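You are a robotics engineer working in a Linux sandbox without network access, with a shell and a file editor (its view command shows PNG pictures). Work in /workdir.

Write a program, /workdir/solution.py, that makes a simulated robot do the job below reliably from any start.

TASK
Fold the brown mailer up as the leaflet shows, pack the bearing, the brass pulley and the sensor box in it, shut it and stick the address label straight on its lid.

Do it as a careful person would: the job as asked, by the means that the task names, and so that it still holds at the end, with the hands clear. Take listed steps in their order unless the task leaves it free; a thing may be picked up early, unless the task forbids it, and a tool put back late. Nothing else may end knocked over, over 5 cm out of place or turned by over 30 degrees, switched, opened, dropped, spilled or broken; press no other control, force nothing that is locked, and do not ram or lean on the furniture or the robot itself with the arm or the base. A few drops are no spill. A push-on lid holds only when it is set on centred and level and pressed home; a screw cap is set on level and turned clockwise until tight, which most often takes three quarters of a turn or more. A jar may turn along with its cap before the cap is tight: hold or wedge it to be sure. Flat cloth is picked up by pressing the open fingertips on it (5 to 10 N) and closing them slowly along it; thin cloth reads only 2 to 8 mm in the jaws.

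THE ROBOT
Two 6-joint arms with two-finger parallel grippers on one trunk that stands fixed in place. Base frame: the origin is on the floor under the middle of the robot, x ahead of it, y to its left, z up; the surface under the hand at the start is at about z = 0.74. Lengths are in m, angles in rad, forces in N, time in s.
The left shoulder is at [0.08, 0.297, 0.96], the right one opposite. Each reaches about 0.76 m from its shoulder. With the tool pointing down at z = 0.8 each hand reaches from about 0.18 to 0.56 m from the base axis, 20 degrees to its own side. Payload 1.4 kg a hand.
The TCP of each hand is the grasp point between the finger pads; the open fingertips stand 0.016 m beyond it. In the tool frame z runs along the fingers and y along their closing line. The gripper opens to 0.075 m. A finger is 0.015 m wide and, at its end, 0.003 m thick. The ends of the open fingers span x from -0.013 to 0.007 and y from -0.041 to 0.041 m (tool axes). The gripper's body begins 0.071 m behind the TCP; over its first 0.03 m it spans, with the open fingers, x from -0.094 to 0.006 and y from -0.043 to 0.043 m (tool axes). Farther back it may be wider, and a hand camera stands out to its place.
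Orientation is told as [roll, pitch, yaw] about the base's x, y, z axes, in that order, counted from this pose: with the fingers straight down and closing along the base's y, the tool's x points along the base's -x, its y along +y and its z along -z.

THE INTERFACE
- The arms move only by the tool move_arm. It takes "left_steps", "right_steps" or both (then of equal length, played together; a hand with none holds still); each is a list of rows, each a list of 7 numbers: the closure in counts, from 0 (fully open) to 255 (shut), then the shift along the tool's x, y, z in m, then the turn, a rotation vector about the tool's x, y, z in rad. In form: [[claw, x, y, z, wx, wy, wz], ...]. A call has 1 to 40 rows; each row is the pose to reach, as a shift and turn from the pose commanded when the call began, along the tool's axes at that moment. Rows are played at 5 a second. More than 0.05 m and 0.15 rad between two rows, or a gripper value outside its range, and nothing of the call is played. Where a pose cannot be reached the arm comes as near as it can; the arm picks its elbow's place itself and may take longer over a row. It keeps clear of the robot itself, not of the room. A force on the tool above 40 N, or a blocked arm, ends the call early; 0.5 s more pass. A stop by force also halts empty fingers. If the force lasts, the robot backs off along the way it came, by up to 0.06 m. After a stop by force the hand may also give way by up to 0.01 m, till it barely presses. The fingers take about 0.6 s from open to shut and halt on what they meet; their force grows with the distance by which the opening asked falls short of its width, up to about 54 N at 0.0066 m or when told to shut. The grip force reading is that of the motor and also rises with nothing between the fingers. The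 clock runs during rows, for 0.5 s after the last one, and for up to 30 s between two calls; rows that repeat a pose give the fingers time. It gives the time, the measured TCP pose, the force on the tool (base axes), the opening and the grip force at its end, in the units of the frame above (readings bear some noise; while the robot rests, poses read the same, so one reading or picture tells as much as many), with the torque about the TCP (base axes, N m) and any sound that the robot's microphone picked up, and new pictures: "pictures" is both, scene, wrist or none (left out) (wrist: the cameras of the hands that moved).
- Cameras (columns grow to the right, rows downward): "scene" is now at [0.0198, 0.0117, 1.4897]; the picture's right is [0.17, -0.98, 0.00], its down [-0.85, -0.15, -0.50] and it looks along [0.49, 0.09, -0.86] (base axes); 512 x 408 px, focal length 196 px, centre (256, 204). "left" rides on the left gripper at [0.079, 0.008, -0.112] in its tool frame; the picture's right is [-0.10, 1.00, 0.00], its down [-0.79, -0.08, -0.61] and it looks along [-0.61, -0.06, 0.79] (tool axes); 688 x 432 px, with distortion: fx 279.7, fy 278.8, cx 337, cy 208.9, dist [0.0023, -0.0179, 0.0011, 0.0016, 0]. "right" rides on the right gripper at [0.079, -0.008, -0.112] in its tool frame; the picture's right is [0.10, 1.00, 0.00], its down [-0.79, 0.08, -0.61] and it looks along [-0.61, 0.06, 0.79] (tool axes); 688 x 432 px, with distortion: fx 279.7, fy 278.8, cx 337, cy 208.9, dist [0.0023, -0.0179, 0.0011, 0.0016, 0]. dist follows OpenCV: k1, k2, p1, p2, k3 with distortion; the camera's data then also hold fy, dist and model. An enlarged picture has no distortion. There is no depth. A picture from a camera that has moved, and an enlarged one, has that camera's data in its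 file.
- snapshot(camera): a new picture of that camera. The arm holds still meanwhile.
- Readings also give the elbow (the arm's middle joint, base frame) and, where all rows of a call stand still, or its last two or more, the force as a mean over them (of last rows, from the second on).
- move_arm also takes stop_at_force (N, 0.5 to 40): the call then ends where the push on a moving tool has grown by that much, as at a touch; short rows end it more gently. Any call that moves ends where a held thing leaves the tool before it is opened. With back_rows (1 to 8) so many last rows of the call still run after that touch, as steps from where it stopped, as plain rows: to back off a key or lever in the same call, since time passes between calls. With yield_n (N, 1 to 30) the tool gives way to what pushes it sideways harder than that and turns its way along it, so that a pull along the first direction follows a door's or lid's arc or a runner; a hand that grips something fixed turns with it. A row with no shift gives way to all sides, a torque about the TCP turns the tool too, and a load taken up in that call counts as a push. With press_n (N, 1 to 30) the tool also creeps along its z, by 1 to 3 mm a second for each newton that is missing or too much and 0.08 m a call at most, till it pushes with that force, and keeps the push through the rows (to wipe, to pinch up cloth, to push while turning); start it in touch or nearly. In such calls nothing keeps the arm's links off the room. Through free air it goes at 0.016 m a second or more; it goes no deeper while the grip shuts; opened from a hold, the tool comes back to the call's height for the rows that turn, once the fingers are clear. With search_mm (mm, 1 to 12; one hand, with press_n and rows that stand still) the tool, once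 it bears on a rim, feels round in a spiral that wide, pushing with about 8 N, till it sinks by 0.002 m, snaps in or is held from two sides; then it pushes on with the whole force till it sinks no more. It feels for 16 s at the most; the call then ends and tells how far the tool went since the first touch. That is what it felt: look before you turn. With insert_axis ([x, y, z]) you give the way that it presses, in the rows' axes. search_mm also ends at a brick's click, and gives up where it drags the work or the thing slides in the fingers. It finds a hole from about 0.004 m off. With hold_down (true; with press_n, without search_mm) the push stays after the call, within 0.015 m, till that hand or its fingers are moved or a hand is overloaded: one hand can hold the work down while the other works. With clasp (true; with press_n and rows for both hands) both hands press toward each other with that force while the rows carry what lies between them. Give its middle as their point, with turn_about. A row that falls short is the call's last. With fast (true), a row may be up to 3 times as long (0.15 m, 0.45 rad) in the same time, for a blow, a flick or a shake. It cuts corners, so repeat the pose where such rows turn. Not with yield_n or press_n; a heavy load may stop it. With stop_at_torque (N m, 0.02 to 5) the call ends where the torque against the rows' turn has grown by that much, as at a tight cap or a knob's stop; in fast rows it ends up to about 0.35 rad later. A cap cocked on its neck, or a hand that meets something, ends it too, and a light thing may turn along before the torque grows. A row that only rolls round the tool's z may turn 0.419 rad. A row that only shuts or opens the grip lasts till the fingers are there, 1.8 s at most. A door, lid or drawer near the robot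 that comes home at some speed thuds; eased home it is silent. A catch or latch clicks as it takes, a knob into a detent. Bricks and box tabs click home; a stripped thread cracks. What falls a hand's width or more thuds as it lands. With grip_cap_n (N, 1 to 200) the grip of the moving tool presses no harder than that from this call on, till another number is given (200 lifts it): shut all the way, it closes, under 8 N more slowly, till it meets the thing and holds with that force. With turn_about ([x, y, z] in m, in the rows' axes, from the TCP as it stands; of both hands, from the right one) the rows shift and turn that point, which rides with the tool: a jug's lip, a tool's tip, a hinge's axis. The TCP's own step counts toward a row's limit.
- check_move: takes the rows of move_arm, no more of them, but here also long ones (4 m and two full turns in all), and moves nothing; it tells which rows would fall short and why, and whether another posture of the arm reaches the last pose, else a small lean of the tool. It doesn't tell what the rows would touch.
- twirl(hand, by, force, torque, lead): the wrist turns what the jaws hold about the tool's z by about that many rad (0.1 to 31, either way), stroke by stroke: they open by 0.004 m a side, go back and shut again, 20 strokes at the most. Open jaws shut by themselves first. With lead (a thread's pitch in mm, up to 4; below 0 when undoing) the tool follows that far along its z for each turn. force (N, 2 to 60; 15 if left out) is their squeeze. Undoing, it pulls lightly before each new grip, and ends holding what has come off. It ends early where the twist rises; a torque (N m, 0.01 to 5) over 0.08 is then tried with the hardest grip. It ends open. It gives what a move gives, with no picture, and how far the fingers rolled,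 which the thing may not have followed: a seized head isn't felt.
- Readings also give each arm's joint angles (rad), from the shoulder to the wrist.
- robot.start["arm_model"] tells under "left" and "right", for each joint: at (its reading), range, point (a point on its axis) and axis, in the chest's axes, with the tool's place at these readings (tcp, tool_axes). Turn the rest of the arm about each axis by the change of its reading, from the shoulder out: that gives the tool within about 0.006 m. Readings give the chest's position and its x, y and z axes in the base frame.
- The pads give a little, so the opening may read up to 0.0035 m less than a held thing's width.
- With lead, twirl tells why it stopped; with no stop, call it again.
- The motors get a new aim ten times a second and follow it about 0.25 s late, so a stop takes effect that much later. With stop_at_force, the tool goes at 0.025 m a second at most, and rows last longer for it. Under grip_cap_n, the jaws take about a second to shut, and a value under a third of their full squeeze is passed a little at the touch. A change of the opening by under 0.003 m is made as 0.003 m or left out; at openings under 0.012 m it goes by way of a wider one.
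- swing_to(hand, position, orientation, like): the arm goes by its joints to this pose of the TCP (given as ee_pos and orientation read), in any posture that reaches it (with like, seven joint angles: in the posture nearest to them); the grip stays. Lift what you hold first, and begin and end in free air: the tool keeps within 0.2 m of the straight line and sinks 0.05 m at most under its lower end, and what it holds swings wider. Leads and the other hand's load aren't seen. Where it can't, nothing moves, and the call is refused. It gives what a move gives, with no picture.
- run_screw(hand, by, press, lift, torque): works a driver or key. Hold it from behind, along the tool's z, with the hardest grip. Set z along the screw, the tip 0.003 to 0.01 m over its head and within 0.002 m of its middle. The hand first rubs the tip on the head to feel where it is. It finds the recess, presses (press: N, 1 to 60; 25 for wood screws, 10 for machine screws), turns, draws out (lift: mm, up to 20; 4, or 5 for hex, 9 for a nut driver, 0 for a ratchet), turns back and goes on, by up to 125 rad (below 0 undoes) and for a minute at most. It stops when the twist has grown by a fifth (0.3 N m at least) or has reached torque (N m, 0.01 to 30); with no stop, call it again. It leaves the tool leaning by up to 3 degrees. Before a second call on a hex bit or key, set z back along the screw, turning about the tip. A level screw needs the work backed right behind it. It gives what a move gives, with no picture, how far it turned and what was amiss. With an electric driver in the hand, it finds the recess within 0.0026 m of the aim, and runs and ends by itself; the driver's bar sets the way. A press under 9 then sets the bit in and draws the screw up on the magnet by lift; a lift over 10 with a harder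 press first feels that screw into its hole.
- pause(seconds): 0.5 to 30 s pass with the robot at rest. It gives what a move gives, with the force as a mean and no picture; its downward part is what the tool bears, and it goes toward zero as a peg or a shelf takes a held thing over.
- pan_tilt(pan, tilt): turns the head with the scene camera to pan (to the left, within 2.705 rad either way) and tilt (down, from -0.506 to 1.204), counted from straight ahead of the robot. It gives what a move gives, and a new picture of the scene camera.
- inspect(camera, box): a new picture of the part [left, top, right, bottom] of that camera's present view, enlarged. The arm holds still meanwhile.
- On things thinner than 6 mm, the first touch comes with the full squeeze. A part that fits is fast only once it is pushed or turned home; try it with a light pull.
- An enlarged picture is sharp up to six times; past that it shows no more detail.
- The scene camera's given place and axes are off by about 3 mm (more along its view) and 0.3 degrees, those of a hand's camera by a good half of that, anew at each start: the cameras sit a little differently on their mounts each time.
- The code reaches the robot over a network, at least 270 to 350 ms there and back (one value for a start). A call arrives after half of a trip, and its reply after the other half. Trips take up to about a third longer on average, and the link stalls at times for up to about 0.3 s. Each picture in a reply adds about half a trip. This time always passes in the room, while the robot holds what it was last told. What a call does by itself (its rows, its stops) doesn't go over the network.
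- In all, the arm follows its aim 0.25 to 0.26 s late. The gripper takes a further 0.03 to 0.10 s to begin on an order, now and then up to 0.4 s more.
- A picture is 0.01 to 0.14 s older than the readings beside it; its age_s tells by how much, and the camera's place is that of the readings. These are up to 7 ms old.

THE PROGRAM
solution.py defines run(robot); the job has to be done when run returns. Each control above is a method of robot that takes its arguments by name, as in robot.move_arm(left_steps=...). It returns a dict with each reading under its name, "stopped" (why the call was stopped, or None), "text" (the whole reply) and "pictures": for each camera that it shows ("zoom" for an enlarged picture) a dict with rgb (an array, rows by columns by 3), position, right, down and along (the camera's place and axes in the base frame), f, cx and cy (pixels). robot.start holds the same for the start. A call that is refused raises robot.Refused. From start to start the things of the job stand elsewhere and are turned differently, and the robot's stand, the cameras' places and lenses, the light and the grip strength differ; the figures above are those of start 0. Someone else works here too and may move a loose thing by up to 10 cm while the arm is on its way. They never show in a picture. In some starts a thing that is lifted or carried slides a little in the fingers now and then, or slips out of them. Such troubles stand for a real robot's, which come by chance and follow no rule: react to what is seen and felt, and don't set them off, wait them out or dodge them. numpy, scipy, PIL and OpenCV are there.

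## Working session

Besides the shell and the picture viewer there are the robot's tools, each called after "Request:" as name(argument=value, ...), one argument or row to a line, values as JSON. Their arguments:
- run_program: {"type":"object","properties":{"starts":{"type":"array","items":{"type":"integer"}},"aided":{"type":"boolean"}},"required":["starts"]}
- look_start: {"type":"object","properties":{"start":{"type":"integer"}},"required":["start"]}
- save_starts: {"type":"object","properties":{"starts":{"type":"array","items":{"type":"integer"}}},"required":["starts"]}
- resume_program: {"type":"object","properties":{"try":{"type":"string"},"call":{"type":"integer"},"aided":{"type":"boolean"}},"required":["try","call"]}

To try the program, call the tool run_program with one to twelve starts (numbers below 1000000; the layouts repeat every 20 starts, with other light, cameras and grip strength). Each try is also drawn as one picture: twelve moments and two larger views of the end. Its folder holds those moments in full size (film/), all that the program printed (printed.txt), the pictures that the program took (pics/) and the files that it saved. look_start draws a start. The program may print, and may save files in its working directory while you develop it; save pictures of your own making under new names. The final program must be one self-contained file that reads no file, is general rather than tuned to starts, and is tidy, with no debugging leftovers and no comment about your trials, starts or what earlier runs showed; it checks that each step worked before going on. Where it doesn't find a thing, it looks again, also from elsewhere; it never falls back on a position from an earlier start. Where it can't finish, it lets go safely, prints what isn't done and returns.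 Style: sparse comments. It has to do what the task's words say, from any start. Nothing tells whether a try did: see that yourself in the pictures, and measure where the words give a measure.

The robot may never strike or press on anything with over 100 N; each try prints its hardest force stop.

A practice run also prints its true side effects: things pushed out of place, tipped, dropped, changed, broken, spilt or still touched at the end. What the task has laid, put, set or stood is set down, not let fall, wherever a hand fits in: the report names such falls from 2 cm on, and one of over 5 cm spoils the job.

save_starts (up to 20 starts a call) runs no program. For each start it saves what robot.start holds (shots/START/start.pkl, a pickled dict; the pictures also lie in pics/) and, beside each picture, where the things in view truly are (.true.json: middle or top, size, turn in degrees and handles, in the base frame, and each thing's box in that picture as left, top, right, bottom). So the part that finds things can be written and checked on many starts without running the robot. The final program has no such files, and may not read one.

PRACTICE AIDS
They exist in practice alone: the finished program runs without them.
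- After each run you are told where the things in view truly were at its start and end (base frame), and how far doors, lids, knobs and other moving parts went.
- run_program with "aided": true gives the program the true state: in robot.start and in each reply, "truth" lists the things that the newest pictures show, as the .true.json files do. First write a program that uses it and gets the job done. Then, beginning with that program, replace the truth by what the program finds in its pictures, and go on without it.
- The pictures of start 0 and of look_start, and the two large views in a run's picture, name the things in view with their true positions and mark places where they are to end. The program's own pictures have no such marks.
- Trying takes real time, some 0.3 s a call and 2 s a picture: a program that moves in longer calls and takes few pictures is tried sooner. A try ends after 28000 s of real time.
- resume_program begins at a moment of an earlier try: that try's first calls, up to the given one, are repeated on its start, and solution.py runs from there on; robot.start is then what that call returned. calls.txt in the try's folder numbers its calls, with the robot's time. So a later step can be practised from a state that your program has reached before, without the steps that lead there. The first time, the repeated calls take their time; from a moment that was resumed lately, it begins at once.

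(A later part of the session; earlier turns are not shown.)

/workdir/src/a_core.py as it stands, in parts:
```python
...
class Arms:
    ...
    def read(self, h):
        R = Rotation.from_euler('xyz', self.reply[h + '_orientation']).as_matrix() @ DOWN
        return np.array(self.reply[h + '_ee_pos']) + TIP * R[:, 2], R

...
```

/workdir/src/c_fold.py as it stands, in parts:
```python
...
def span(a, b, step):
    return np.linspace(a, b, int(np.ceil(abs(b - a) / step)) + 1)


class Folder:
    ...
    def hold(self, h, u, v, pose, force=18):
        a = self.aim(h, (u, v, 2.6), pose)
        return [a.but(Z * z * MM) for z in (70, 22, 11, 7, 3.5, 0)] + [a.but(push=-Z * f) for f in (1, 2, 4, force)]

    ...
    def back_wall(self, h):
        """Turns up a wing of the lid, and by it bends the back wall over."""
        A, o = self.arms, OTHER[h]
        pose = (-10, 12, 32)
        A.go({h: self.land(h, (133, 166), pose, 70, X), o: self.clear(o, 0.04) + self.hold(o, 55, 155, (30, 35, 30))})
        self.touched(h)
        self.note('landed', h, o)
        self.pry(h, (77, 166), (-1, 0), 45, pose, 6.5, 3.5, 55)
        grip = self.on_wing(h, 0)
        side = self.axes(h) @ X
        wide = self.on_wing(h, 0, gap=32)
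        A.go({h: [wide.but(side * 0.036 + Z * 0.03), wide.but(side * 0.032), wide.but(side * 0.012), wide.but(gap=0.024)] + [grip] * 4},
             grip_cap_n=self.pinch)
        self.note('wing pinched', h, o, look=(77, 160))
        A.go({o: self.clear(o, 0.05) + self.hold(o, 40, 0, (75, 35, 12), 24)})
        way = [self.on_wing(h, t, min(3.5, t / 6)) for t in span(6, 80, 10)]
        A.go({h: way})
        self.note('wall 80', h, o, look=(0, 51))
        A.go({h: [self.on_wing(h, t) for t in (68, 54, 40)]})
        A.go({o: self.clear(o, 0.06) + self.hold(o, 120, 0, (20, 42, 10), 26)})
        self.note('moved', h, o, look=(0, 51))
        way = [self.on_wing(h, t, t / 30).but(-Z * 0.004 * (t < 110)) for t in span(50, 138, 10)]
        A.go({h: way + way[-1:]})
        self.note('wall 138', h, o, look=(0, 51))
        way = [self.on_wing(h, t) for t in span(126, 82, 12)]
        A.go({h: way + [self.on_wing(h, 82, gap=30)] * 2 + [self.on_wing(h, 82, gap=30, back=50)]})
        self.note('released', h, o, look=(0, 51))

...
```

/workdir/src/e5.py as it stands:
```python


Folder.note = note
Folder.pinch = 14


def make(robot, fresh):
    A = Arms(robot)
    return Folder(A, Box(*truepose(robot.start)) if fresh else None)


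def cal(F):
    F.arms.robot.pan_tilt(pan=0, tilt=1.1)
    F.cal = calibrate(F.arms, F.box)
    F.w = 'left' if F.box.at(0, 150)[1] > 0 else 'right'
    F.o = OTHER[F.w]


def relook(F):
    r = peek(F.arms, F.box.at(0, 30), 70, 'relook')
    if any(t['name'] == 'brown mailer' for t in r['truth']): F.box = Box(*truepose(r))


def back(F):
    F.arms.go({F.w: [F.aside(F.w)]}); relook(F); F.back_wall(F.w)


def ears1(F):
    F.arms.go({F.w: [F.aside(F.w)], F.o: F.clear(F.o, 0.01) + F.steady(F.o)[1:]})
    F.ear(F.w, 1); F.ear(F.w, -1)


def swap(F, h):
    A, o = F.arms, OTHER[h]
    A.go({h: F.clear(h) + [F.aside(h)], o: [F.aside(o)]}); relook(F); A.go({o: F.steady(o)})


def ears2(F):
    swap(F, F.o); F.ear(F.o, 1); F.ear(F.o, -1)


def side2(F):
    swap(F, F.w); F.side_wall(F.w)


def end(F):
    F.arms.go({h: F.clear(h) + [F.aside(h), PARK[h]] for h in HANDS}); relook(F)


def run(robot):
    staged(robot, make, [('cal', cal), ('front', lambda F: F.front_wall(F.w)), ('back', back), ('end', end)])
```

```bash
cd /workdir && cat src/b_see.py && cat dev/chk.py dev/opt2.py dev/model.py
```

```text
# ---------------------------------------------------------------- cameras

class View:
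    """A picture and the camera that took it."""

    def __init__(self, picture):
        self.rgb = np.asarray(picture['rgb'])
        self.at = np.array(picture['position'], float)
        self.R = Rotation.from_matrix(np.column_stack([picture[k] for k in ('right', 'down', 'along')])).as_matrix()
        self.f = np.array([picture['f'], picture.get('fy') or picture['f']])
        self.c = np.array([picture['cx'], picture['cy']]) - 0.5
        self.dist = picture.get('dist')
        self.size = np.array(self.rgb.shape[1::-1])
        im = cv2.GaussianBlur(self.rgb.astype(np.float32), (0, 0), 0.7)
        self.brown = np.clip(8 * (im[..., 0] - im[..., 2]) / (im[..., 0] + im[..., 2] + 40), -1, 1)

    def pixel(self, P, at=None, R=None):
        v = (P - (self.at if at is None else at)) @ (self.R if R is None else R)
        z = np.maximum(v[..., 2], 1e-3)
        x, y = v[..., 0] / z, v[..., 1] / z
        if self.dist is not None:
            k1, k2, p1, p2, k3 = self.dist
            r = np.minimum(x * x + y * y, 2.6)
            g = 1 + r * (k1 + r * (k2 + r * k3))
            x, y = x * g + 2 * p1 * x * y + p2 * (r + 2 * x * x), y * g + p1 * (r + 2 * y * y) + 2 * p2 * x * y
        return np.stack([x, y], -1) * self.f + self.c

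    def inside(self, q, margin=0):
        return ((q > margin) & (q < self.size - 1 - margin)).all(-1)


def sample(image, q):
    m = np.clip(q, -1e4, 1e4).astype(np.float32).reshape(len(q), -1, 2)
    return cv2.remap(image, m, None, cv2.INTER_LINEAR).reshape(q.shape[:-1] + image.shape[2:])


def edge_pixels(view, P, T, N, at=None, R=None):
    """Edge points in the picture, with the picture's outward normal at each."""
    q = view.pixel(P, at, R)
    t = view.pixel(P + T * MM, at, R) - q
    n = np.stack([t[:, 1], -t[:, 0]], 1) / (np.linalg.norm(t, axis=1)[:, None] + 1e-9)
    return q, n * np.sign((n * (view.pixel(P + N * MM, at, R) - q)).sum(1))[:, None]


def seek_edges(view, q, n, reach):
    """Where card gives way to background along each normal."""
    d = np.arange(-reach - 2, reach + 2.01, 0.5)
    s = sample(view.brown, q[:, None] + n[:, None] * d[None, :, None])
    sharp = np.maximum(s[:, 2:-6] - s[:, 6:-2], 0)
    k = (s[:, :-8] - s[:, 8:] + sharp).argmax(1)
    i, d = np.arange(len(k)), d[4:-4]
    found = (s[i, k] > 0.15) & (s[i, k + 8] < -0.15) & view.inside(q, reach + 3)
    w = sharp ** 2 * (abs(d[None] - d[k][:, None]) <= 2)
    return q + n * ((w * d).sum(1) / (w.sum(1) + 1e-9))[:, None], found


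def robust_step(f, x, prior, scale):
    r = f(x)
    J = np.stack([(f(x + e * 1e-5) - r) / 1e-5 for e in np.eye(len(x))], 1)
    w = 1 / (1 + (r / scale) ** 2)
    H = J.T @ (J * w[:, None]) + np.diag(prior)
    return x - np.linalg.solve(H, J.T @ (w * r)), r, H


# ---------------------------------------------------------------- the blank

CARD = 2.6 * MM
HALF_OUTLINE = [(0, -95), (7.5, -98.5), (11.5, -105.7), (86, -105.7), (86, -103.6), (107.5, -102.3), (133.3, -87.5),
                (133.3, -59.5), (129.5, -55.2), (130, -53.7), (143, -53.7), (143, -49.5), (200.5, -46.2),
                (200.5, -11), (200.5, 11), (200.5, 46.2), (143, 49.3), (143, 53.5), (130, 53.5), (129.5, 55.2),
                (133.3, 59.5), (133.3, 87.5), (107.5, 102), (86, 103.3), (80.5, 107.5), (92.8, 112.9),
                (100.8, 119.5), (110.5, 131.5), (122, 150.9), (122, 183), (79, 199), (78.3, 205.3), (73, 206.5),
                (73, 231), (71.2, 239.5), (65.7, 247.4), (58, 251.7), (50, 253.2), (0, 253.2)]
OUTLINE = np.array(HALF_OUTLINE + [(-u, v) for u, v in HALF_OUTLINE[-2:0:-1]]) * MM


class Box:
    """The mailer's place: u runs to its right, v toward its lid, from the middle of its base."""

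    def __init__(self, centre, yaw):
        self.centre, self.yaw = np.array([centre[0], centre[1], TABLE]), yaw
        self.R = rot(Z * yaw)
        self.u, self.v = self.R[:, 0], self.R[:, 1]

    def at(self, u, v, z=0.0):
        return self.centre + self.R @ np.array([u, v, z]) * MM


def flat_edges(box, step=0.006):
    P, T = [], []
    for a, b in zip(OUTLINE, np.roll(OUTLINE, -1, 0)):
        length = np.linalg.norm(b - a)
        if length > 0.009 and not (abs(a[0]) > 0.2 and max(abs(a[1]), abs(b[1])) < 0.012):
            n = max(1, int(length / step))
            t = (b - a) / length
            P += [[*(a + t * (0.003 + (length - 0.006) * (k + 0.5) / n)), 0.0024] for k in range(n)]
            T += [[*t, 0]] * n
    T = np.array(T) @ box.R.T
    return box.centre + np.array(P) @ box.R.T, T, np.cross(T, Z)


def place_camera(view, box, span=7):
    """The camera's true place, from the outline of the flat blank."""
    P, T, N = flat_edges(box)

    def match(R):
        q, n = edge_pixels(view, P, T, N, R=R)
        return (sample(view.brown, q - 5 * n) - sample(view.brown, q + 5 * n)).sum()

    turns = np.arange(-span, span + 0.1)
    R = max((view.R @ rot(np.array([a, b, c]) * DEG) for a in turns for b in turns for c in (-3, 0, 3)), key=match)
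    x = np.zeros(6)
    for reach in (12, 10, 8, 6, 4, 3, 3):
        q, n = edge_pixels(view, P, T, N, view.at + x[:3], rot(x[3:]) @ R)
        seen, ok = seek_edges(view, q, n, reach)
        if ok.sum() < 25:
            return None

        def miss(x):
            return ((view.pixel(P[ok], view.at + x[:3], rot(x[3:]) @ R) - seen[ok]) * n[ok]).sum(1)

        for _ in range(3):
            x, r, H = robust_step(miss, x, [1e3] * 3 + [10] * 3, reach / 5)
    if np.median(abs(r)) > 0.45:
        return None
    return view.at + x[:3], rot(x[3:]) @ R, np.linalg.inv(H)


class Calibration:
    """Fits one arm's joint errors and its camera's seat to the places found for that camera."""

    def __init__(self, h):
        self.h, self.shots, self.x = h, [], np.zeros(12)

    def camera(self, q, place, axes, x):
        p, R = forward(self.h, q + x[:6])[:2]
        return p + R @ (place + x[6:9]), R @ rot(x[9:]) @ axes

    def mount(self, arms, view):
        p, R = arms.read(self.h)
        return arms.joints(self.h), R.T @ (view.at - p), R.T @ view.R

    def correct(self, arms, view):
        view.at, view.R = self.camera(*self.mount(arms, view), self.x)
        return view

    def add(self, arms, view, box):
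        mount = self.mount(arms, view)
        fit = place_camera(self.correct(arms, view), box, 3 if self.shots else 7)
        if fit is None:
            return False
        spread = fit[2] * 0.1 + np.diag([0.001 ** 2] * 3 + [0.0035 ** 2] * 3)
        self.shots.append((mount, fit[0], fit[1], np.linalg.cholesky(np.linalg.inv(spread)).T))

        def miss(x):
            out = [x / ([0.05] * 6 + [0.0015] * 3 + [0.003] * 3)]
            for m, at, R, weight in self.shots:
                p, Q = self.camera(*m, x)
                out.append(weight @ np.r_[p - at, rotvec(Q @ R.T)])
            return np.concatenate(out)

        self.x = least_squares(miss, self.x, loss='soft_l1', f_scale=2.0).x
        arms.offset[self.h] = self.x[:6].copy()
        return True
import sys
for f in ('src/a_core.py','src/b_see.py','src/c_fold.py','dev/model.py'): exec(open('/workdir/'+f).read())
x,y,yaw=map(float,sys.argv[2:5]) if len(sys.argv)>2 else (0.371,-0.027,-99)
box=Box((x,y),yaw*DEG); A=Mock(box); F=Folder(A,box); F.pinch=25; F.w='right'; F.o='left'
F.note=lambda t,*a,**k:print(t)
F.touched=lambda h:None
exec(open('/workdir/src/e6.py').read().split('\n',1)[1]) 
exec(sys.argv[1])
print(A.rows_n/5)
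import sys,itertools
for f in ('src/a_core.py','src/b_see.py','src/c_fold.py','dev/model.py'): exec(open('/workdir/'+f).read())
box=Box((0.36,0.0),-90*DEG); A=Mock(box); F=Folder(A,box)
def clear(a,b,ang={}):
    pa,pb=hand_parts('right',a),hand_parts('left',b); m=(9,)
    for k,V in pa.items():
        P=hull_points(V,0.015)
        for k2,V2 in pb.items():
            if np.linalg.norm(V.mean(0)-V2.mean(0))<0.24: m=min(m,(sdist(V2,P),k,k2))
    return m
def boxclear(h,a,ang,skip=()):
    pan=panels(box,ang); m=(9,)
    for k,V in hand_parts(h,a).items():
        if k in('fore','link'): continue
        if k[:2]!='f0': m=min(m,(V[:,2].min()-TABLE,k,'table'))
        for pn,P in pan.items():
            if pn not in skip and P[:,2].max()>TABLE+0.003: m=min(m,(sdist(V,P),k,pn))
    return m
def reach(h,a): return min(inverse(h,*A.command(h,a))[1],inverse(h,a.p,a.R)[1])
def fmt(m): return '%d %s/%s'%(m[0]*1000,*m[1:]) if len(m)>1 else '-'
exec(sys.argv[1])
"""Offline clearance checker."""
from scipy.spatial import ConvexHull
def _box(x,y,h): return [(a,b,c) for a in x for b in y for c in h]
def _cyl(c,axis,r,l0,l1,n=10):
    axis=unit(axis); e=unit(np.cross(axis,[0.3,0.5,0.8])); f=np.cross(axis,e)
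    return np.array([np.array(c)+axis*l+r*(e*np.cos(t)+f*np.sin(t)) for l in (l0,l1) for t in np.linspace(0,2*np.pi,n,endpoint=False)])
def hand_parts(h,a):
    g=a.gap*500; parts={}
    for s in (-1,1):
        L=[((-4,6),2.5,0),((-27,6),6.5,26),((-63,8),20,60),((-94,9),25,69),((-94,9),25,76)]
        for k in range(4):
            parts['f%d%+d'%(k,s)]=sum([_box(x,(s*g,s*(g+t)),(hh,)) for x,t,hh in L[k:k+2]],[])
    parts['body']=_box((-94,6),(-43,43),(76,98))
    parts['motor']=_cyl((-44,0,0),(0,0,1),29,98,210)
    parts['cam']=_box((68,97),(-14,14),(114,142))
    parts['stalk']=_box((-20,70),(-4,4),(120,130))
    out={k:a.p+(np.array(v,float)*[1,1,-1]*MM)@a.R.T for k,v in parts.items()}
    q=inverse(h,a.p,a.R)[0]; _,_,P,ax=forward(h,q)
    out['j5']=_cyl(P[4],ax[4],0.033,-0.04,0.085)
    out['link']=_cyl(P[3],P[4]-P[3],0.04,-0.03,0.09)
    out['fore']=_cyl(P[2],P[3]-P[2],0.045,0,0.25)
    return out
def hull_points(V,step=0.006):
    H=ConvexHull(V); out=[V]
    for s in H.simplices:
        for i in range(3):
            a,b=V[s[i]],V[s[(i+1)%3]]; n=int(np.linalg.norm(b-a)/step)
            if n: out.append(a+(b-a)*np.linspace(0,1,n+2)[1:-1,None])
    return np.vstack(out)
def sdist(V,P):
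    E=ConvexHull(V).equations
    return (P@E[:,:3].T+E[:,3]).max(1).min()
def fill(poly,step=3.0):
    poly=np.array(poly,np.float32); lo,hi=poly.min(0),poly.max(0)
    G=[(x,y) for x in np.arange(lo[0],hi[0],step*1.5) for y in np.arange(lo[1],hi[1],step*1.5) if cv2.pointPolygonTest(poly,(float(x),float(y)),False)>=0]
    for a,b in zip(poly,np.roll(poly,-1,0)):
        G+=[a+(b-a)*t for t in np.linspace(0,1,int(np.linalg.norm(b-a)/step)+2)]
    return np.c_[np.array(G),np.full(len(G),1.3)]
def _m(p,su,sv): return [(u*su,v*sv) for u,v in p]
_ear=[(85,55.2),(129.5,55.2),(133.3,59.5),(133.3,87.5),(107.5,102),(85,103.5)]
_wing=[(77,107.5),(80.5,107.5),(92.8,112.9),(100.8,119.5),(110.5,131.5),(122,150.9),(122,183),(77,199)]
def _rect(u0,u1,v0,v1): return [(u0,v0),(u1,v0),(u1,v1),(u0,v1)]
PAN={'front':(None,(0,-51.5),(-1,0),_rect(-86,86,-105.7,-51.5)),'back':(None,(0,51.5),(1,0),_rect(-86,86,51.5,104.5)),
     'lid':('back',(0,104.5),(1,0),_rect(-78,78,104.5,204.5)),'flap':('lid',(0,204.5),(1,0),[(-73,204.5),(73,204.5),(73,235),(58,252),(-58,252),(-73,235)])}
for n,s in (('r',1),('l',-1)):
    PAN[n+'fe']=('front',(85*s,0),(0,-s),_m(_ear,s,-1)); PAN[n+'be']=('back',(85*s,0),(0,-s),_m(_ear,s,1))
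    PAN[n+'wing']=('lid',(77*s,0),(0,-s),_m(_wing,s,1))
    PAN[n+'out']=(None,(88.3*s,0),(0,-s),_m(_rect(88.3,141.5,-53.5,53.5),s,1))
    PAN[n+'top']=(n+'out',(141.5*s,0),(0,-s),_m(_rect(141.5,148,-50,50),s,1))
    PAN[n+'in']=(n+'top',(148*s,0),(0,-s),_m(_rect(148,200.5,-48,48),s,1))
PTS={k:fill(v[3]) for k,v in PAN.items()}
def panels(box,ang):
    out={}
    for k in PAN:
        P=PTS[k]; j=k
        while j:
            par,c,ax,_=PAN[j]; c=np.array([*c,1.3])
            P=(P-c)@rot(np.array([*ax,0])*ang.get(j,0)*DEG).T+c; j=par
        out[k]=box.centre+P@box.R.T*MM
    return out
class Mock(Arms):
    def __init__(self,box):
        self.box=box; self.aim={h:PARK[h] for h in HANDS}; self.ang={}; self.skip=(); self.log=[]; self.rows_n=0
        self.offset={h:np.zeros(6) for h in HANDS}; self.trim={h:np.zeros(6) for h in HANDS}; self.sent={h:self.command(h,PARK[h]) for h in HANDS}
        self.every=2
    def pose(self,h): return self.aim[h].p,self.aim[h].R
    def gap(self,h): return self.aim[h].gap
    def settle(self,*a,**k): pass
    def go(self,ways,step=0.035,turn=0.135,pictures='none',**o):
        rows=self.plan(ways,step,turn); n=max(map(len,rows.values())); self.rows_n+=n+4.5
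        pan=panels(self.box,self.ang); res={}
        def rec(key,val,what):
            if val<res.get(key,(9e9,))[0]: res[key]=(val,what)
        for i in range(n):
            for h,r in rows.items():
                a,q,Q=r[min(i,len(r)-1)]; self.aim[h]=a; self.sent[h]=(q,Q)
                rec(h[0]+' reach',min(inverse(h,q,Q)[1],inverse(h,a.p,a.R)[1])*100,'')
            if i%self.every and i!=n-1: continue
            parts={h:hand_parts(h,self.aim[h]) for h in HANDS}
            for h in rows:
                allp=np.vstack(list(parts[h].values())); low=allp[allp[:,2]<0.87]
                if len(low): rec(h[0]+' x',low[:,0].min()*1000,'')
                for k,V in parts[h].items():
                    if k[:2]!='f0': rec(h[0]+' z',(V[:,2].min()-TABLE)*1000,k)
                    if k in('fore','link'): continue
                    for pn,P in pan.items():
                        if pn in self.skip or P[:,2].max()<TABLE+0.003: continue
                        rec(h[0]+' box',sdist(V,P)*1000,'%s/%s@%d'%(k,pn,i))
            if np.linalg.norm(self.aim['left'].p-self.aim['right'].p)<0.35:
                for k,V in parts['left'].items():
                    P=hull_points(V,0.012)
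                    for k2,V2 in parts['right'].items():
                        if np.linalg.norm(V.mean(0)-V2.mean(0))<0.22: rec('hands',sdist(V2,P)*1000,'%s/%s@%d'%(k,k2,i))
        self.log.append('  %2d rows: '%n+' | '.join('%s %d %s'%(k,v[0],v[1]) for k,v in sorted(res.items()) if not(k.endswith(' z') and v[0]>15) and not(k.endswith(' x') and v[0]>200) and not (k.endswith('box') and v[0]>25) and not (k.endswith('reach') and v[0]>50)))
        print(self.log[-1]); return True
PARK = {h: Aim([0.25, 0.5 * SIDE[h], 0.99], DOWN, OPEN) for h in HANDS}
```

View /workdir/start0/pics/000_scene.png

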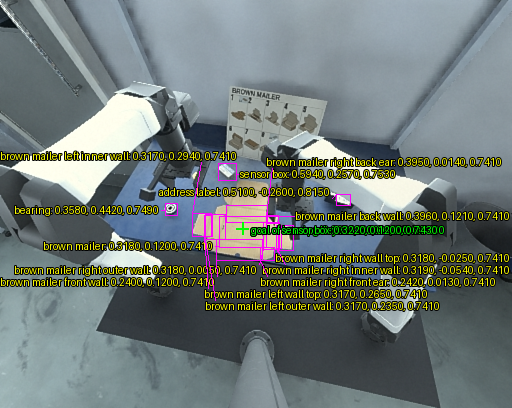

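```bash
cd /workdir && cat mk lg wz; ls runs | tail -5; ls runs/033_start1; ls pics | head; cat dev/tools.py
```

```text
#!/bin/bash
cd /workdir; cat src/a_core.py src/b_see.py src/c_fold.py src/x_dbg.py src/$1.py > solution.py; python3 -m py_compile solution.py
python3 dev/fake.py
#!/usr/bin/env python3
import sys,glob,re
for f in sorted(glob.glob('/workdir/runs/%s*/log.txt'%sys.argv[1])):
    print('##',f.split('/')[-2]); print(re.sub(' +',' ',re.sub(r' [a-z]+=-?0(?![.\d])','',open(f).read())),end='')
#!/usr/bin/env python3
import sys,glob,os
from PIL import Image
kind=sys.argv[2]
fs=[f for f in sorted(glob.glob('/workdir/runs/%s*/pics/*zoom.png'%sys.argv[1])) if kind=='a' or (Image.open(f).width>600)==(kind=='w')]
if len(sys.argv)>5: fs=eval('fs[%s]'%sys.argv[5])
os.system('python3 /workdir/dev/mont.py %s %s %s'%(sys.argv[3],sys.argv[4],' '.join(fs)))
029_start1
030_start1
031_start1
032_start1
033_start1
calls.txt
film
film.png
log.txt
pics
printed.txt
solution.py
state_test_48.2.pkl
import json,sys,glob
sys.path.insert(0,'/workdir/dev')
from base import *
from PIL import Image
def loadpic(f):
    f=f[:-4] if f.endswith('.png') else f
    p=json.load(open(f+'.json')); p['rgb']=np.array(Image.open(f+'.png').convert('RGB'))
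    return p
def rect(p,O,A,B,ra,rb,res=0.0005):
    a=np.arange(ra[0],ra[1],res); b=np.arange(rb[1],rb[0],-res)
    P=np.asarray(O)+a[None,:,None]*np.asarray(A)+b[:,None,None]*np.asarray(B)
    q=proj(p,P).astype(np.float32)-0.5
    return cv2.remap(p['rgb'],q[...,0],q[...,1],cv2.INTER_CUBIC)
def grid(im,ra,rb,res,step=0.01):
    im=im.copy(); ov=im.copy()
    for a in np.arange(np.ceil(ra[0]/step-1e-6)*step,ra[1],step):
        x=int(round((a-ra[0])/res)); cv2.line(ov,(x,0),(x,im.shape[0]),(255,255,0) if abs(a)<1e-6 else (0,255,255),1)
    for b in np.arange(np.ceil(rb[0]/step-1e-6)*step,rb[1],step):
        y=int(round((rb[1]-b)/res)); cv2.line(ov,(0,y),(im.shape[1],y),(255,255,0) if abs(b)<1e-6 else (0,255,255),1)
    im=cv2.addWeighted(im,0.75,ov,0.25,0)
    for a in np.arange(np.ceil(ra[0]/step/2-1e-6)*step*2,ra[1],step*2):
        cv2.putText(im,'%d'%round(a*1000),(int((a-ra[0])/res)-10,10),0,0.35,(255,255,0))
    for b in np.arange(np.ceil(rb[0]/step/2-1e-6)*step*2,rb[1],step*2):
        cv2.putText(im,'%d'%round(b*1000),(0,int((rb[1]-b)/res)+4),0,0.35,(255,255,0))
    return im
```

```bash
cd /workdir && python3 dev/opt2.py '
res=[]
for u,v,yaw,out,front in itertools.product((120,140,165),(-30,-10,10),(-20,10,40,70),(35,45),(0,15,30)):
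    b=F.aim("left",(u,v,2.6),(yaw,out,front),0,(0,0,-26))
    r=reach("left",b)
    if r<0.35: continue
    m=min(boxclear("left",b,dict(front=80,back=w,lid=0.04*w)) for w in (40,70,85,100,115,138))
    P=np.vstack(list(hand_parts("left",b).values())); x=P[P[:,2]<0.87][:,0].min()
    if m[0]>0.012 and x>0.195: res.append((m[0],u,v,yaw,out,front,r,fmt(m),x))
for r in sorted(res,reverse=True)[:25]: print(r[1:6],"%.2f"%r[6],r[7],"%.3f"%r[8])
' 
```

```text
(165, 10, -20, 35, 15) 0.83 25 f1+1/table 0.255
(165, -10, -20, 35, 15) 0.74 25 f1+1/table 0.235
(165, 10, -20, 35, 30) 0.62 23 f1+1/table 0.235
(165, -10, -20, 35, 30) 0.53 23 f1+1/table 0.215
(165, -10, -20, 35, 0) 0.92 23 f1+1/table 0.254
(165, -30, -20, 35, 0) 0.83 23 f1+1/table 0.234
(165, 10, 10, 45, 0) 0.99 22 f1+1/table 0.272
(165, -10, 10, 45, 0) 0.91 22 f1+1/table 0.252
(165, -30, 10, 45, 0) 0.82 22 f1+1/table 0.232
(165, 10, 10, 45, 15) 0.81 22 f1+1/table 0.253
(165, -10, 10, 45, 15) 0.72 22 f1+1/table 0.233
(165, -30, 10, 45, 15) 0.63 22 f1+1/table 0.213
(165, 10, 10, 45, 30) 0.60 21 f1+1/table 0.234
(165, -10, 10, 45, 30) 0.51 21 f1+1/table 0.214
(165, 10, -20, 35, 0) 1.01 21 body/lwing 0.274
(165, -30, -20, 35, 15) 0.66 21 body/lwing 0.215
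(165, 10, -20, 45, 15) 0.81 21 f1+1/table 0.254
(165, -10, -20, 45, 15) 0.72 21 f1+1/table 0.234
(165, -30, -20, 45, 15) 0.63 21 f1+1/table 0.214
(140, -10, -20, 45, 15) 0.72 20 f3-1/lwing 0.234
(165, 10, -20, 45, 30) 0.60 20 f1+1/table 0.234
(165, -10, -20, 45, 30) 0.52 20 f1+1/table 0.214
(140, -10, -20, 45, 30) 0.52 20 body/lwing 0.214
(165, 10, -20, 45, 0) 0.98 18 f1+1/table 0.274
(165, -10, -20, 45, 0) 0.91 18 f1+1/table 0.254
```

```bash
cd /workdir && cat src/e6.py src/e7.py; python3 dev/chk.py '
A.ang=dict(front=80)
F.back_wall("right")' 0.38 0 -90
```

```text
exec(open('/workdir/src/e5.py').read())


def test(F):
    A, h, o = F.arms, F.w, F.o
    hold = F.hold(o, 20, 20, (50, 42, -15), 24)
    A.go({h: [F.aside(h)], o: hold})
    V = [((90, 42, 13), 70, 10, 0), ((90, 42, 13), 70, 7, 0), ((90, 35, 9), 70, 8, 0), ((90, 35, 14), 75, 10, 0), ((90, 35, 14), 75, 6, 0),
         ((100, 35, 12), 75, 8, 0), ((80, 35, 14), 75, 8, 0), ((90, 42, 13), 70, 10, 3), ((90, 25, 12), 75, 8, 0), ((90, 42, 13), 70, 10, 0)]
    for k, (pose, gap, C, wait) in enumerate(V):
        fin, e, u = -Y, -105.7, 30 if pose[1] > 30 else 55
        at = lambda s, z, f, dn: F.aim(h, (u, e - s, z), pose, gap, (0, f, -dn), fin)
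        if not A.go({h: F.land(h, (u, e - 11), pose, gap, fin)[1:]}):
            A.go({o: hold[3:]}); continue
        F.touched(h); p0 = A.pose(h)[0]
        way = [at(s, 0, f, 5) for s, f in ((10, 1), (10, 2), (8, 3), (4, 3.5), (0, 3.5), (0, 4.5), (0, 6), (0, (6 + C) / 2), (0, C))]
        way += way[-1:] * wait + [at(0, 0, C, d) for d in (3, 1, 0)]
        way += way[-1:] * wait + [at(0, z, C, -d) for z, d in ((1, 0.8), (3, 2), (5, 2))]
        A.go({h: way}); print(V[k], 'rise %.1f' % (F.rise[h] * 1000), 'moved', np.round(F.axes(h).T @ (A.pose(h)[0] - p0) * 1000, 1), 'F', np.round(F.axes(h).T @ A.force(h)), end='')
        r = peek(A, F.box.at(0, -100), 30)
        F.box = Box(*truepose(r))
        A.go({h: [at(0, 2, 5, 0), at(0, 0, 2, 1), at(12, 5, 0, 0), at(12, 14, 0, 0), at(-8, 14, 0, 0), at(-8, 9, 0, 0), at(-8, 6, 0, 0), at(-8, 3, 0, 0), at(-8, 2, 0, 1), at(-8, 2, 0, 2), at(-8, 2, 0, 7), at(-8, 2, 0, 7), at(-8, 20, 0, 0)]})


def run(robot):
    staged(robot, make, [('cal', cal), ('test', test)])
exec(open('/workdir/src/e5.py').read())


def test(F):
    A = F.arms
    A.go({h: [PARK[h]] for h in HANDS})
    h = 'right'; out = []
    def ok(a):
        p, R = A.sent[h]; q, Q = A.command(h, a)
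        row = [int(255 * (1 - a.gap / OPEN))] + (R.T @ (q - TIP * Q[:, 2] - p) + TIP * Z).tolist() + rotvec(R.T @ Q).tolist()
        t = A.robot.check_move(right_steps=[row])['text']
        return 'body' not in t, t
    A.offset[h] = np.zeros(6)
    A.go({h: [Aim([0.38, -0.15, 0.85], tool(1.0), 0.03)]})
    F.box = Box((0, 0), -np.pi / 2)
    for u, z, pose, gap in ((25, 0, (102, 42, 13), 70), (60, 5, (90, 36, 18), 0), (60, 5, (90, 0, 0), 0), (60, 5, (0, 0, 0), 0), (60, 50, (0, 0, 30), 0), (100, 55, (110, 40, 22), 0),
                         (200, 0, (0, 12, 18), 70), (200, 0, (90, 0, 0), 0), (0, 0, (45, 35, 25), 0), (60, 120, (0, 0, 30), 0), (320, 0, (0, 0, 0), 0), (-60, 0, (90, 0, 0), 0)):
        lo, hi = 100, 400
        for _ in range(6):
            m = (lo + hi) / 2
            good, t = ok(F.aim(h, (u, m, z), pose, gap))
            lo, hi = (lo, m) if good else (m, hi)
        print((u, z, pose, gap, round(hi)), ',')


def run(robot):
    staged(robot, make, [('cal', cal), ('test', test)])
  32 rows: hands 39 body/f2+1@22 | l reach -5  | r reach 15 
landed
  22 rows: hands 27 body/f2+1@21 | r reach 26 
pried
   3 rows: hands 30 body/f2+1@0 | r reach 28 
let go
  12 rows: hands 65 body/f3+1@0 | r reach 44 
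wing pinched
  25 rows: hands 92 f2-1/cam@18 | l box 14 body/front@18
  11 rows: hands 43 j5/body@10
wall 80
   6 rows: hands 48 j5/body@0
  29 rows: hands 81 f2+1/f3+1@0 | l box 14 body/front@0
moved
  20 rows: r reach 22 
wall 138
  17 rows: r reach 34 
released
44.4
```

```bash
cd /workdir && python3 - <<'E'
import re
s=open('src/c_fold.py').read()
s=s.replace("span(6, 80, 10)]","span(6, 74, 10)]").replace("for t in (68, 54, 40)]","for t in (62, 50, 38)]")
s=s.replace("self.hold(o, 120, 0, (20, 42, 10), 26)","self.hold(o, 132, -5, (-15, 45, 10), 26)")
open('src/c_fold.py','w').write(s)
E
python3 dev/opt2.py '
for w in (0,40,80,100,120,138):
    a=F.on_wing("right",w,w/30); print(w,"%.2f"%reach("right",a),np.round(inverse("right",a.p,a.R)[0],2),np.round(a.p,3))
b=F.aim("left",(132,-5,2.6),(-15,45,10),0,(0,0,-26))
print([fmt(boxclear("left",b,dict(front=80,back=w,lid=0.04*w))) for w in (40,70,85,100,115,138)],reach("left",b))
print([fmt(clear(F.on_wing("right",w),b)) for w in (40,70,85,100,115,138)])
for u,v,p in ((55,155,(30,35,30)),(55,140,(30,35,35)),(40,130,(30,35,35)),(60,150,(40,38,38))):
    b=F.aim("left",(u,v,2.6),p,0,(0,0,-18)); print(u,v,p,reach("left",b))
'; python3 dev/chk.py '
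A.ang=dict(front=80)
A.go({h:[F.aside(h)] for h in HANDS})
F.back_wall("right")' 0.371 -0.027 -99
```

```text
0 0.87 [0.17 0.93 1.57 0.14 0.64 0.46] [ 0.525 -0.092  0.758]
40 0.90 [0.23 0.61 1.78 0.21 0.62 0.03] [ 0.483 -0.092  0.825]
80 0.89 [ 0.32  0.28  2.15  0.11  0.57 -0.52] [ 0.416 -0.098  0.847]
100 0.67 [ 0.39  0.14  2.36  0.01  0.53 -0.95] [ 0.386 -0.101  0.843]
120 0.45 [ 0.45  0.05  2.58 -0.15  0.49 -1.43] [ 0.36  -0.101  0.833]
138 0.26 [ 0.51  0.06  2.75 -0.35  0.45 -1.79] [ 0.337 -0.097  0.818]
['21 f1+1/table', '21 f1+1/table', '21 f1+1/table', '20 f1-1/lbe', '13 body/lwing', '11 f0-1/lbe'] 0.8052475413544484
['-', '-', '-', '-', '-', '-']
55 155 (30, 35, 30) 0.7212007420136053
55 140 (30, 35, 35) 0.9707511535015803
40 130 (30, 35, 35) 0.9910175010373705
60 150 (40, 38, 38) 1.056610695148617
  12 rows: l reach 15  | r reach 15 
  22 rows: hands 39 body/f2+1@12 | l reach 27 
landed
  22 rows: hands 27 body/f2+1@21 | l reach 35 
pried
   3 rows: hands 30 body/f2+1@0 | l reach 35 
let go
  12 rows: hands 65 body/f3+1@0
wing pinched
  25 rows: hands 92 f2-1/cam@18 | l box 14 body/front@18 | l reach 30 
  10 rows: hands 50 j5/body@9
wall 80
   6 rows: hands 58 j5/body@0
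  33 rows: hands 81 f2+1/f3+1@0 | l box 14 body/front@0
moved
  21 rows: r reach 18 
wall 138
  17 rows: r reach 24 
released
46.5
```

```bash
cd /workdir && sed -i 's/self.hold(o, 55, 155, (30, 35, 30))/self.hold(o, 55, 150, (35, 36, 35))/' src/c_fold.py && ./mk e5
```

```text
smoke ok: == after end call 38 real 3
```

Request:
resume_program(
  try="022_start1",
  call=4,
  aided=true,
)

```text
start 1: the program ran to its end; ended at 107 s after 36 calls; force stops 0; side effects: none; picture: runs/034_start1/film.png
truly, at the start (base frame, m): brown mailer middle [0.371, -0.027, 0.741], turned -99.0 degrees; bearing middle [0.399, 0.262, 0.749], turned -117.0 degrees; brown mailer inside top [0.375, -0.028, 0.743], turned -99.0 degrees; brass pulley middle [0.486, 0.278, 0.753], turned -111.0 degrees; sensor box middle [0.547, 0.114, 0.753], turned 149.0 degrees; address label middle [0.46, -0.329, 0.815], turned -91.0 degrees; brown mailer right front ear middle [0.278, -0.121, 0.741], turned to -0.0 degrees (shut 90.0, open 0.0); brown mailer right outer wall middle [0.353, -0.141, 0.741], turned to -0.0 degrees (shut 90.0, open 0.0); brown mailer right wall top middle [0.348, -0.17, 0.741], turned to -0.0 degrees (shut 90.0, open 0.0); brown mailer front wall middle [0.294, -0.015, 0.741], turned to 0.0 degrees (shut 90.0, open 0.0); brown mailer right inner wall middle [0.343, -0.199, 0.741], turned to -0.0 degrees (shut 90.0, open 0.0); brown mailer right back ear middle [0.43, -0.145, 0.741], turned to 0.0 degrees (shut 90.0, open 0.0); brown mailer left front ear middle [0.313, 0.091, 0.741], turned to -0.0 degrees (shut 90.0, open 0.0); brown mailer back wall middle [0.448, -0.04, 0.741], turned to -0.0 degrees (shut 90.0, open 0.0); brown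 mailer left inner wall middle [0.399, 0.144, 0.741], turned to -0.0 degrees (shut 90.0, open 0.0); brown mailer left wall top middle [0.394, 0.116, 0.741], turned to -0.0 degrees (shut 90.0, open 0.0)
truly, at the end (base frame, m): brown mailer middle [0.368, -0.023, 0.742], turned -102.0 degrees; bearing middle [0.399, 0.262, 0.749], turned -117.0 degrees; brown mailer inside top [0.372, -0.024, 0.743], turned -102.0 degrees; brass pulley middle [0.486, 0.278, 0.753], turned -111.0 degrees; sensor box middle [0.547, 0.114, 0.753], turned 149.0 degrees; address label middle [0.46, -0.329, 0.815], turned -91.0 degrees; label feeder middle [0.504, -0.33, 0.777], turned -91.0 degrees; brown mailer right inner wall middle [0.332, -0.193, 0.742], turned to 0.0 degrees (shut 90.0, open 0.0)
truly, parts that move: brown mailer right front ear turns from 90 (shut) to 0 (open) degrees: -0 at the start, -0 to -0 on the way, 0 at the end; brown mailer right outer wall turns from 90 (shut) to 0 (open) degrees: -0 at the start, -0 to -0 on the way, -0 at the end; brown mailer right wall top turns from 90 (shut) to 0 (open) degrees: -0 at the start, -0 to -0 on the way, 0 at the end; brown mailer front wall turns from 90 (shut) to 0 (open) degrees: 0 at the start, 0 to 0.1 on the way, 0.1 at the end; brown mailer right inner wall turns from 90 (shut) to 0 (open) degrees: -0 at the start, -0 to -0 on the way, 0 at the end; brown mailer right back ear turns from 90 (shut) to 0 (open) degrees: 0 at the start, -3 to 0 on the way, -1.1 at the end; brown mailer left front ear turns from 90 (shut) to 0 (open) degrees: -0 at the start, -0 to 1.4 on the way, 1.4 at the end; brown mailer back wall turns from 90 (shut) to 0 (open) degrees: -0 at the start, -0 to 73.4 on the way, 37 at the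 end
```

```bash
cd /workdir && ./lg 034 && ./wz 034 s 4 0.7
```

```text
## 034_start1
resumed cal mismatch 0.0004 10.5 10.5
 5 [17] landed: r [ 22 -83 12] err [-1 0 4] gap 70 rise 1.7 l [23 19 3] err [ 3 -1 -2] gap 0 rise 0.0
 6 [22] pried: r [20 -4 69] err [-2 47 14] gap 70 l [22 15 2] err [ 2 -5 -3] gap 0
 | [0.371, -0.027, 0.741] yaw -99.0 tilt 0
 9 [25] let go: r [ 22 -71 53] err [ 0 2 -1] gap 70 l [22 19 3] err [ 2 -1 -2] gap 0
 | [0.371, -0.027, 0.741] yaw -99.0 tilt 0
 11 [30] front 143: r [68 7 32] err [ 6 12 -1] gap 31 l [22 19 3] err [ 2 -1 -2] gap 0
 | [0.371, -0.027, 0.741] yaw -99.0 tilt 0
 13 [33] released: r [ 63 -44 95] err [ 1 -1 -3] gap 38 l [22 19 3] err [ 2 -1 -2] gap 0
 | [0.371, -0.027, 0.741] yaw -99.0 tilt 0
== after front call 15 real 87
 relook | [0.371, -0.027, 0.741] yaw -99.0 tilt 0
 18 [44] landed: r [ 98 167 3] err [-1 -4 -3] gap 70 rise -3.7 l [ 55 143 3] err [ 0 -7 -3] gap 0 rise 0.0
 19 [50] pried: r [ 74 166 36] err [ 5 -5 -5] gap 70 l [ 52 142 4] err [-3 -8 -2] gap 0
 rlw=47 llw=0.3 | [0.371, -0.027, 0.742] yaw -99.0 tilt 0
 21 [52] let go: r [ 88 167 37] err [ 0 -4 -5] gap 70 l [ 54 142 3] err [-1 -8 -3] gap 0
 llw=0.3 rlw=21 | [0.371, -0.027, 0.742] yaw -99.0 tilt 0
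 23 [58] wing pinched: r [ 97 163 11] err [ 4 -2 -2] gap 3 l [ 55 142 3] err [ 0 -8 -3] gap 0
 rlw=46 llw=0.3 | [0.371, -0.028, 0.742] yaw -99.0 tilt 0
 26 [68] wall 80: r [100 68 103] err [4 3 0] gap 3 l [44 -6 1] err [ 4 -6 -4] gap 0
 rlw=35 bw=73 lid=3.1 llw=0.3 | [0.372, -0.027, 0.741] yaw -99.0 tilt 0
 29 [78] moved: r [ 95 124 78] err [ 3 -2 0] gap 3 l [135 -10 -1] err [ 3 -5 -5] gap 0
 lwt=1.1 rlw=46 low=0.3 lfe=0.4 lid=3.5 bw=37 | [0.373, -0.022, 0.742] yaw -100.0 tilt 0
 31 [84] wall 138: r [ 92 -24 79] err [-5 0 4] gap 3 l [134 -10 0] err [ 2 -5 -4] gap 0
 lwt=1.2 rlw=-28 lbe=-3.4 llw=0.3 lfe=1.4 rbe=-3.0 | [0.368, -0.023, 0.741] yaw -102.0 tilt 0
 33 [89] released: r [130 37 137] err [-2 -2 -2] gap 30 l [134 -10 0] err [ 2 -5 -4] gap 0
 lwt=1.2 lfe=1.4 lbe=-1.1 rlw=3.1 rbe=-1.1 llw=0.3 | [0.368, -0.023, 0.741] yaw -102.0 tilt 0
== after back call 35 real 261
 relook rlw=3.1 rbe=-1.1 | [0.368, -0.023, 0.742] yaw -102.0 tilt 0
== after end call 38 real 279
```

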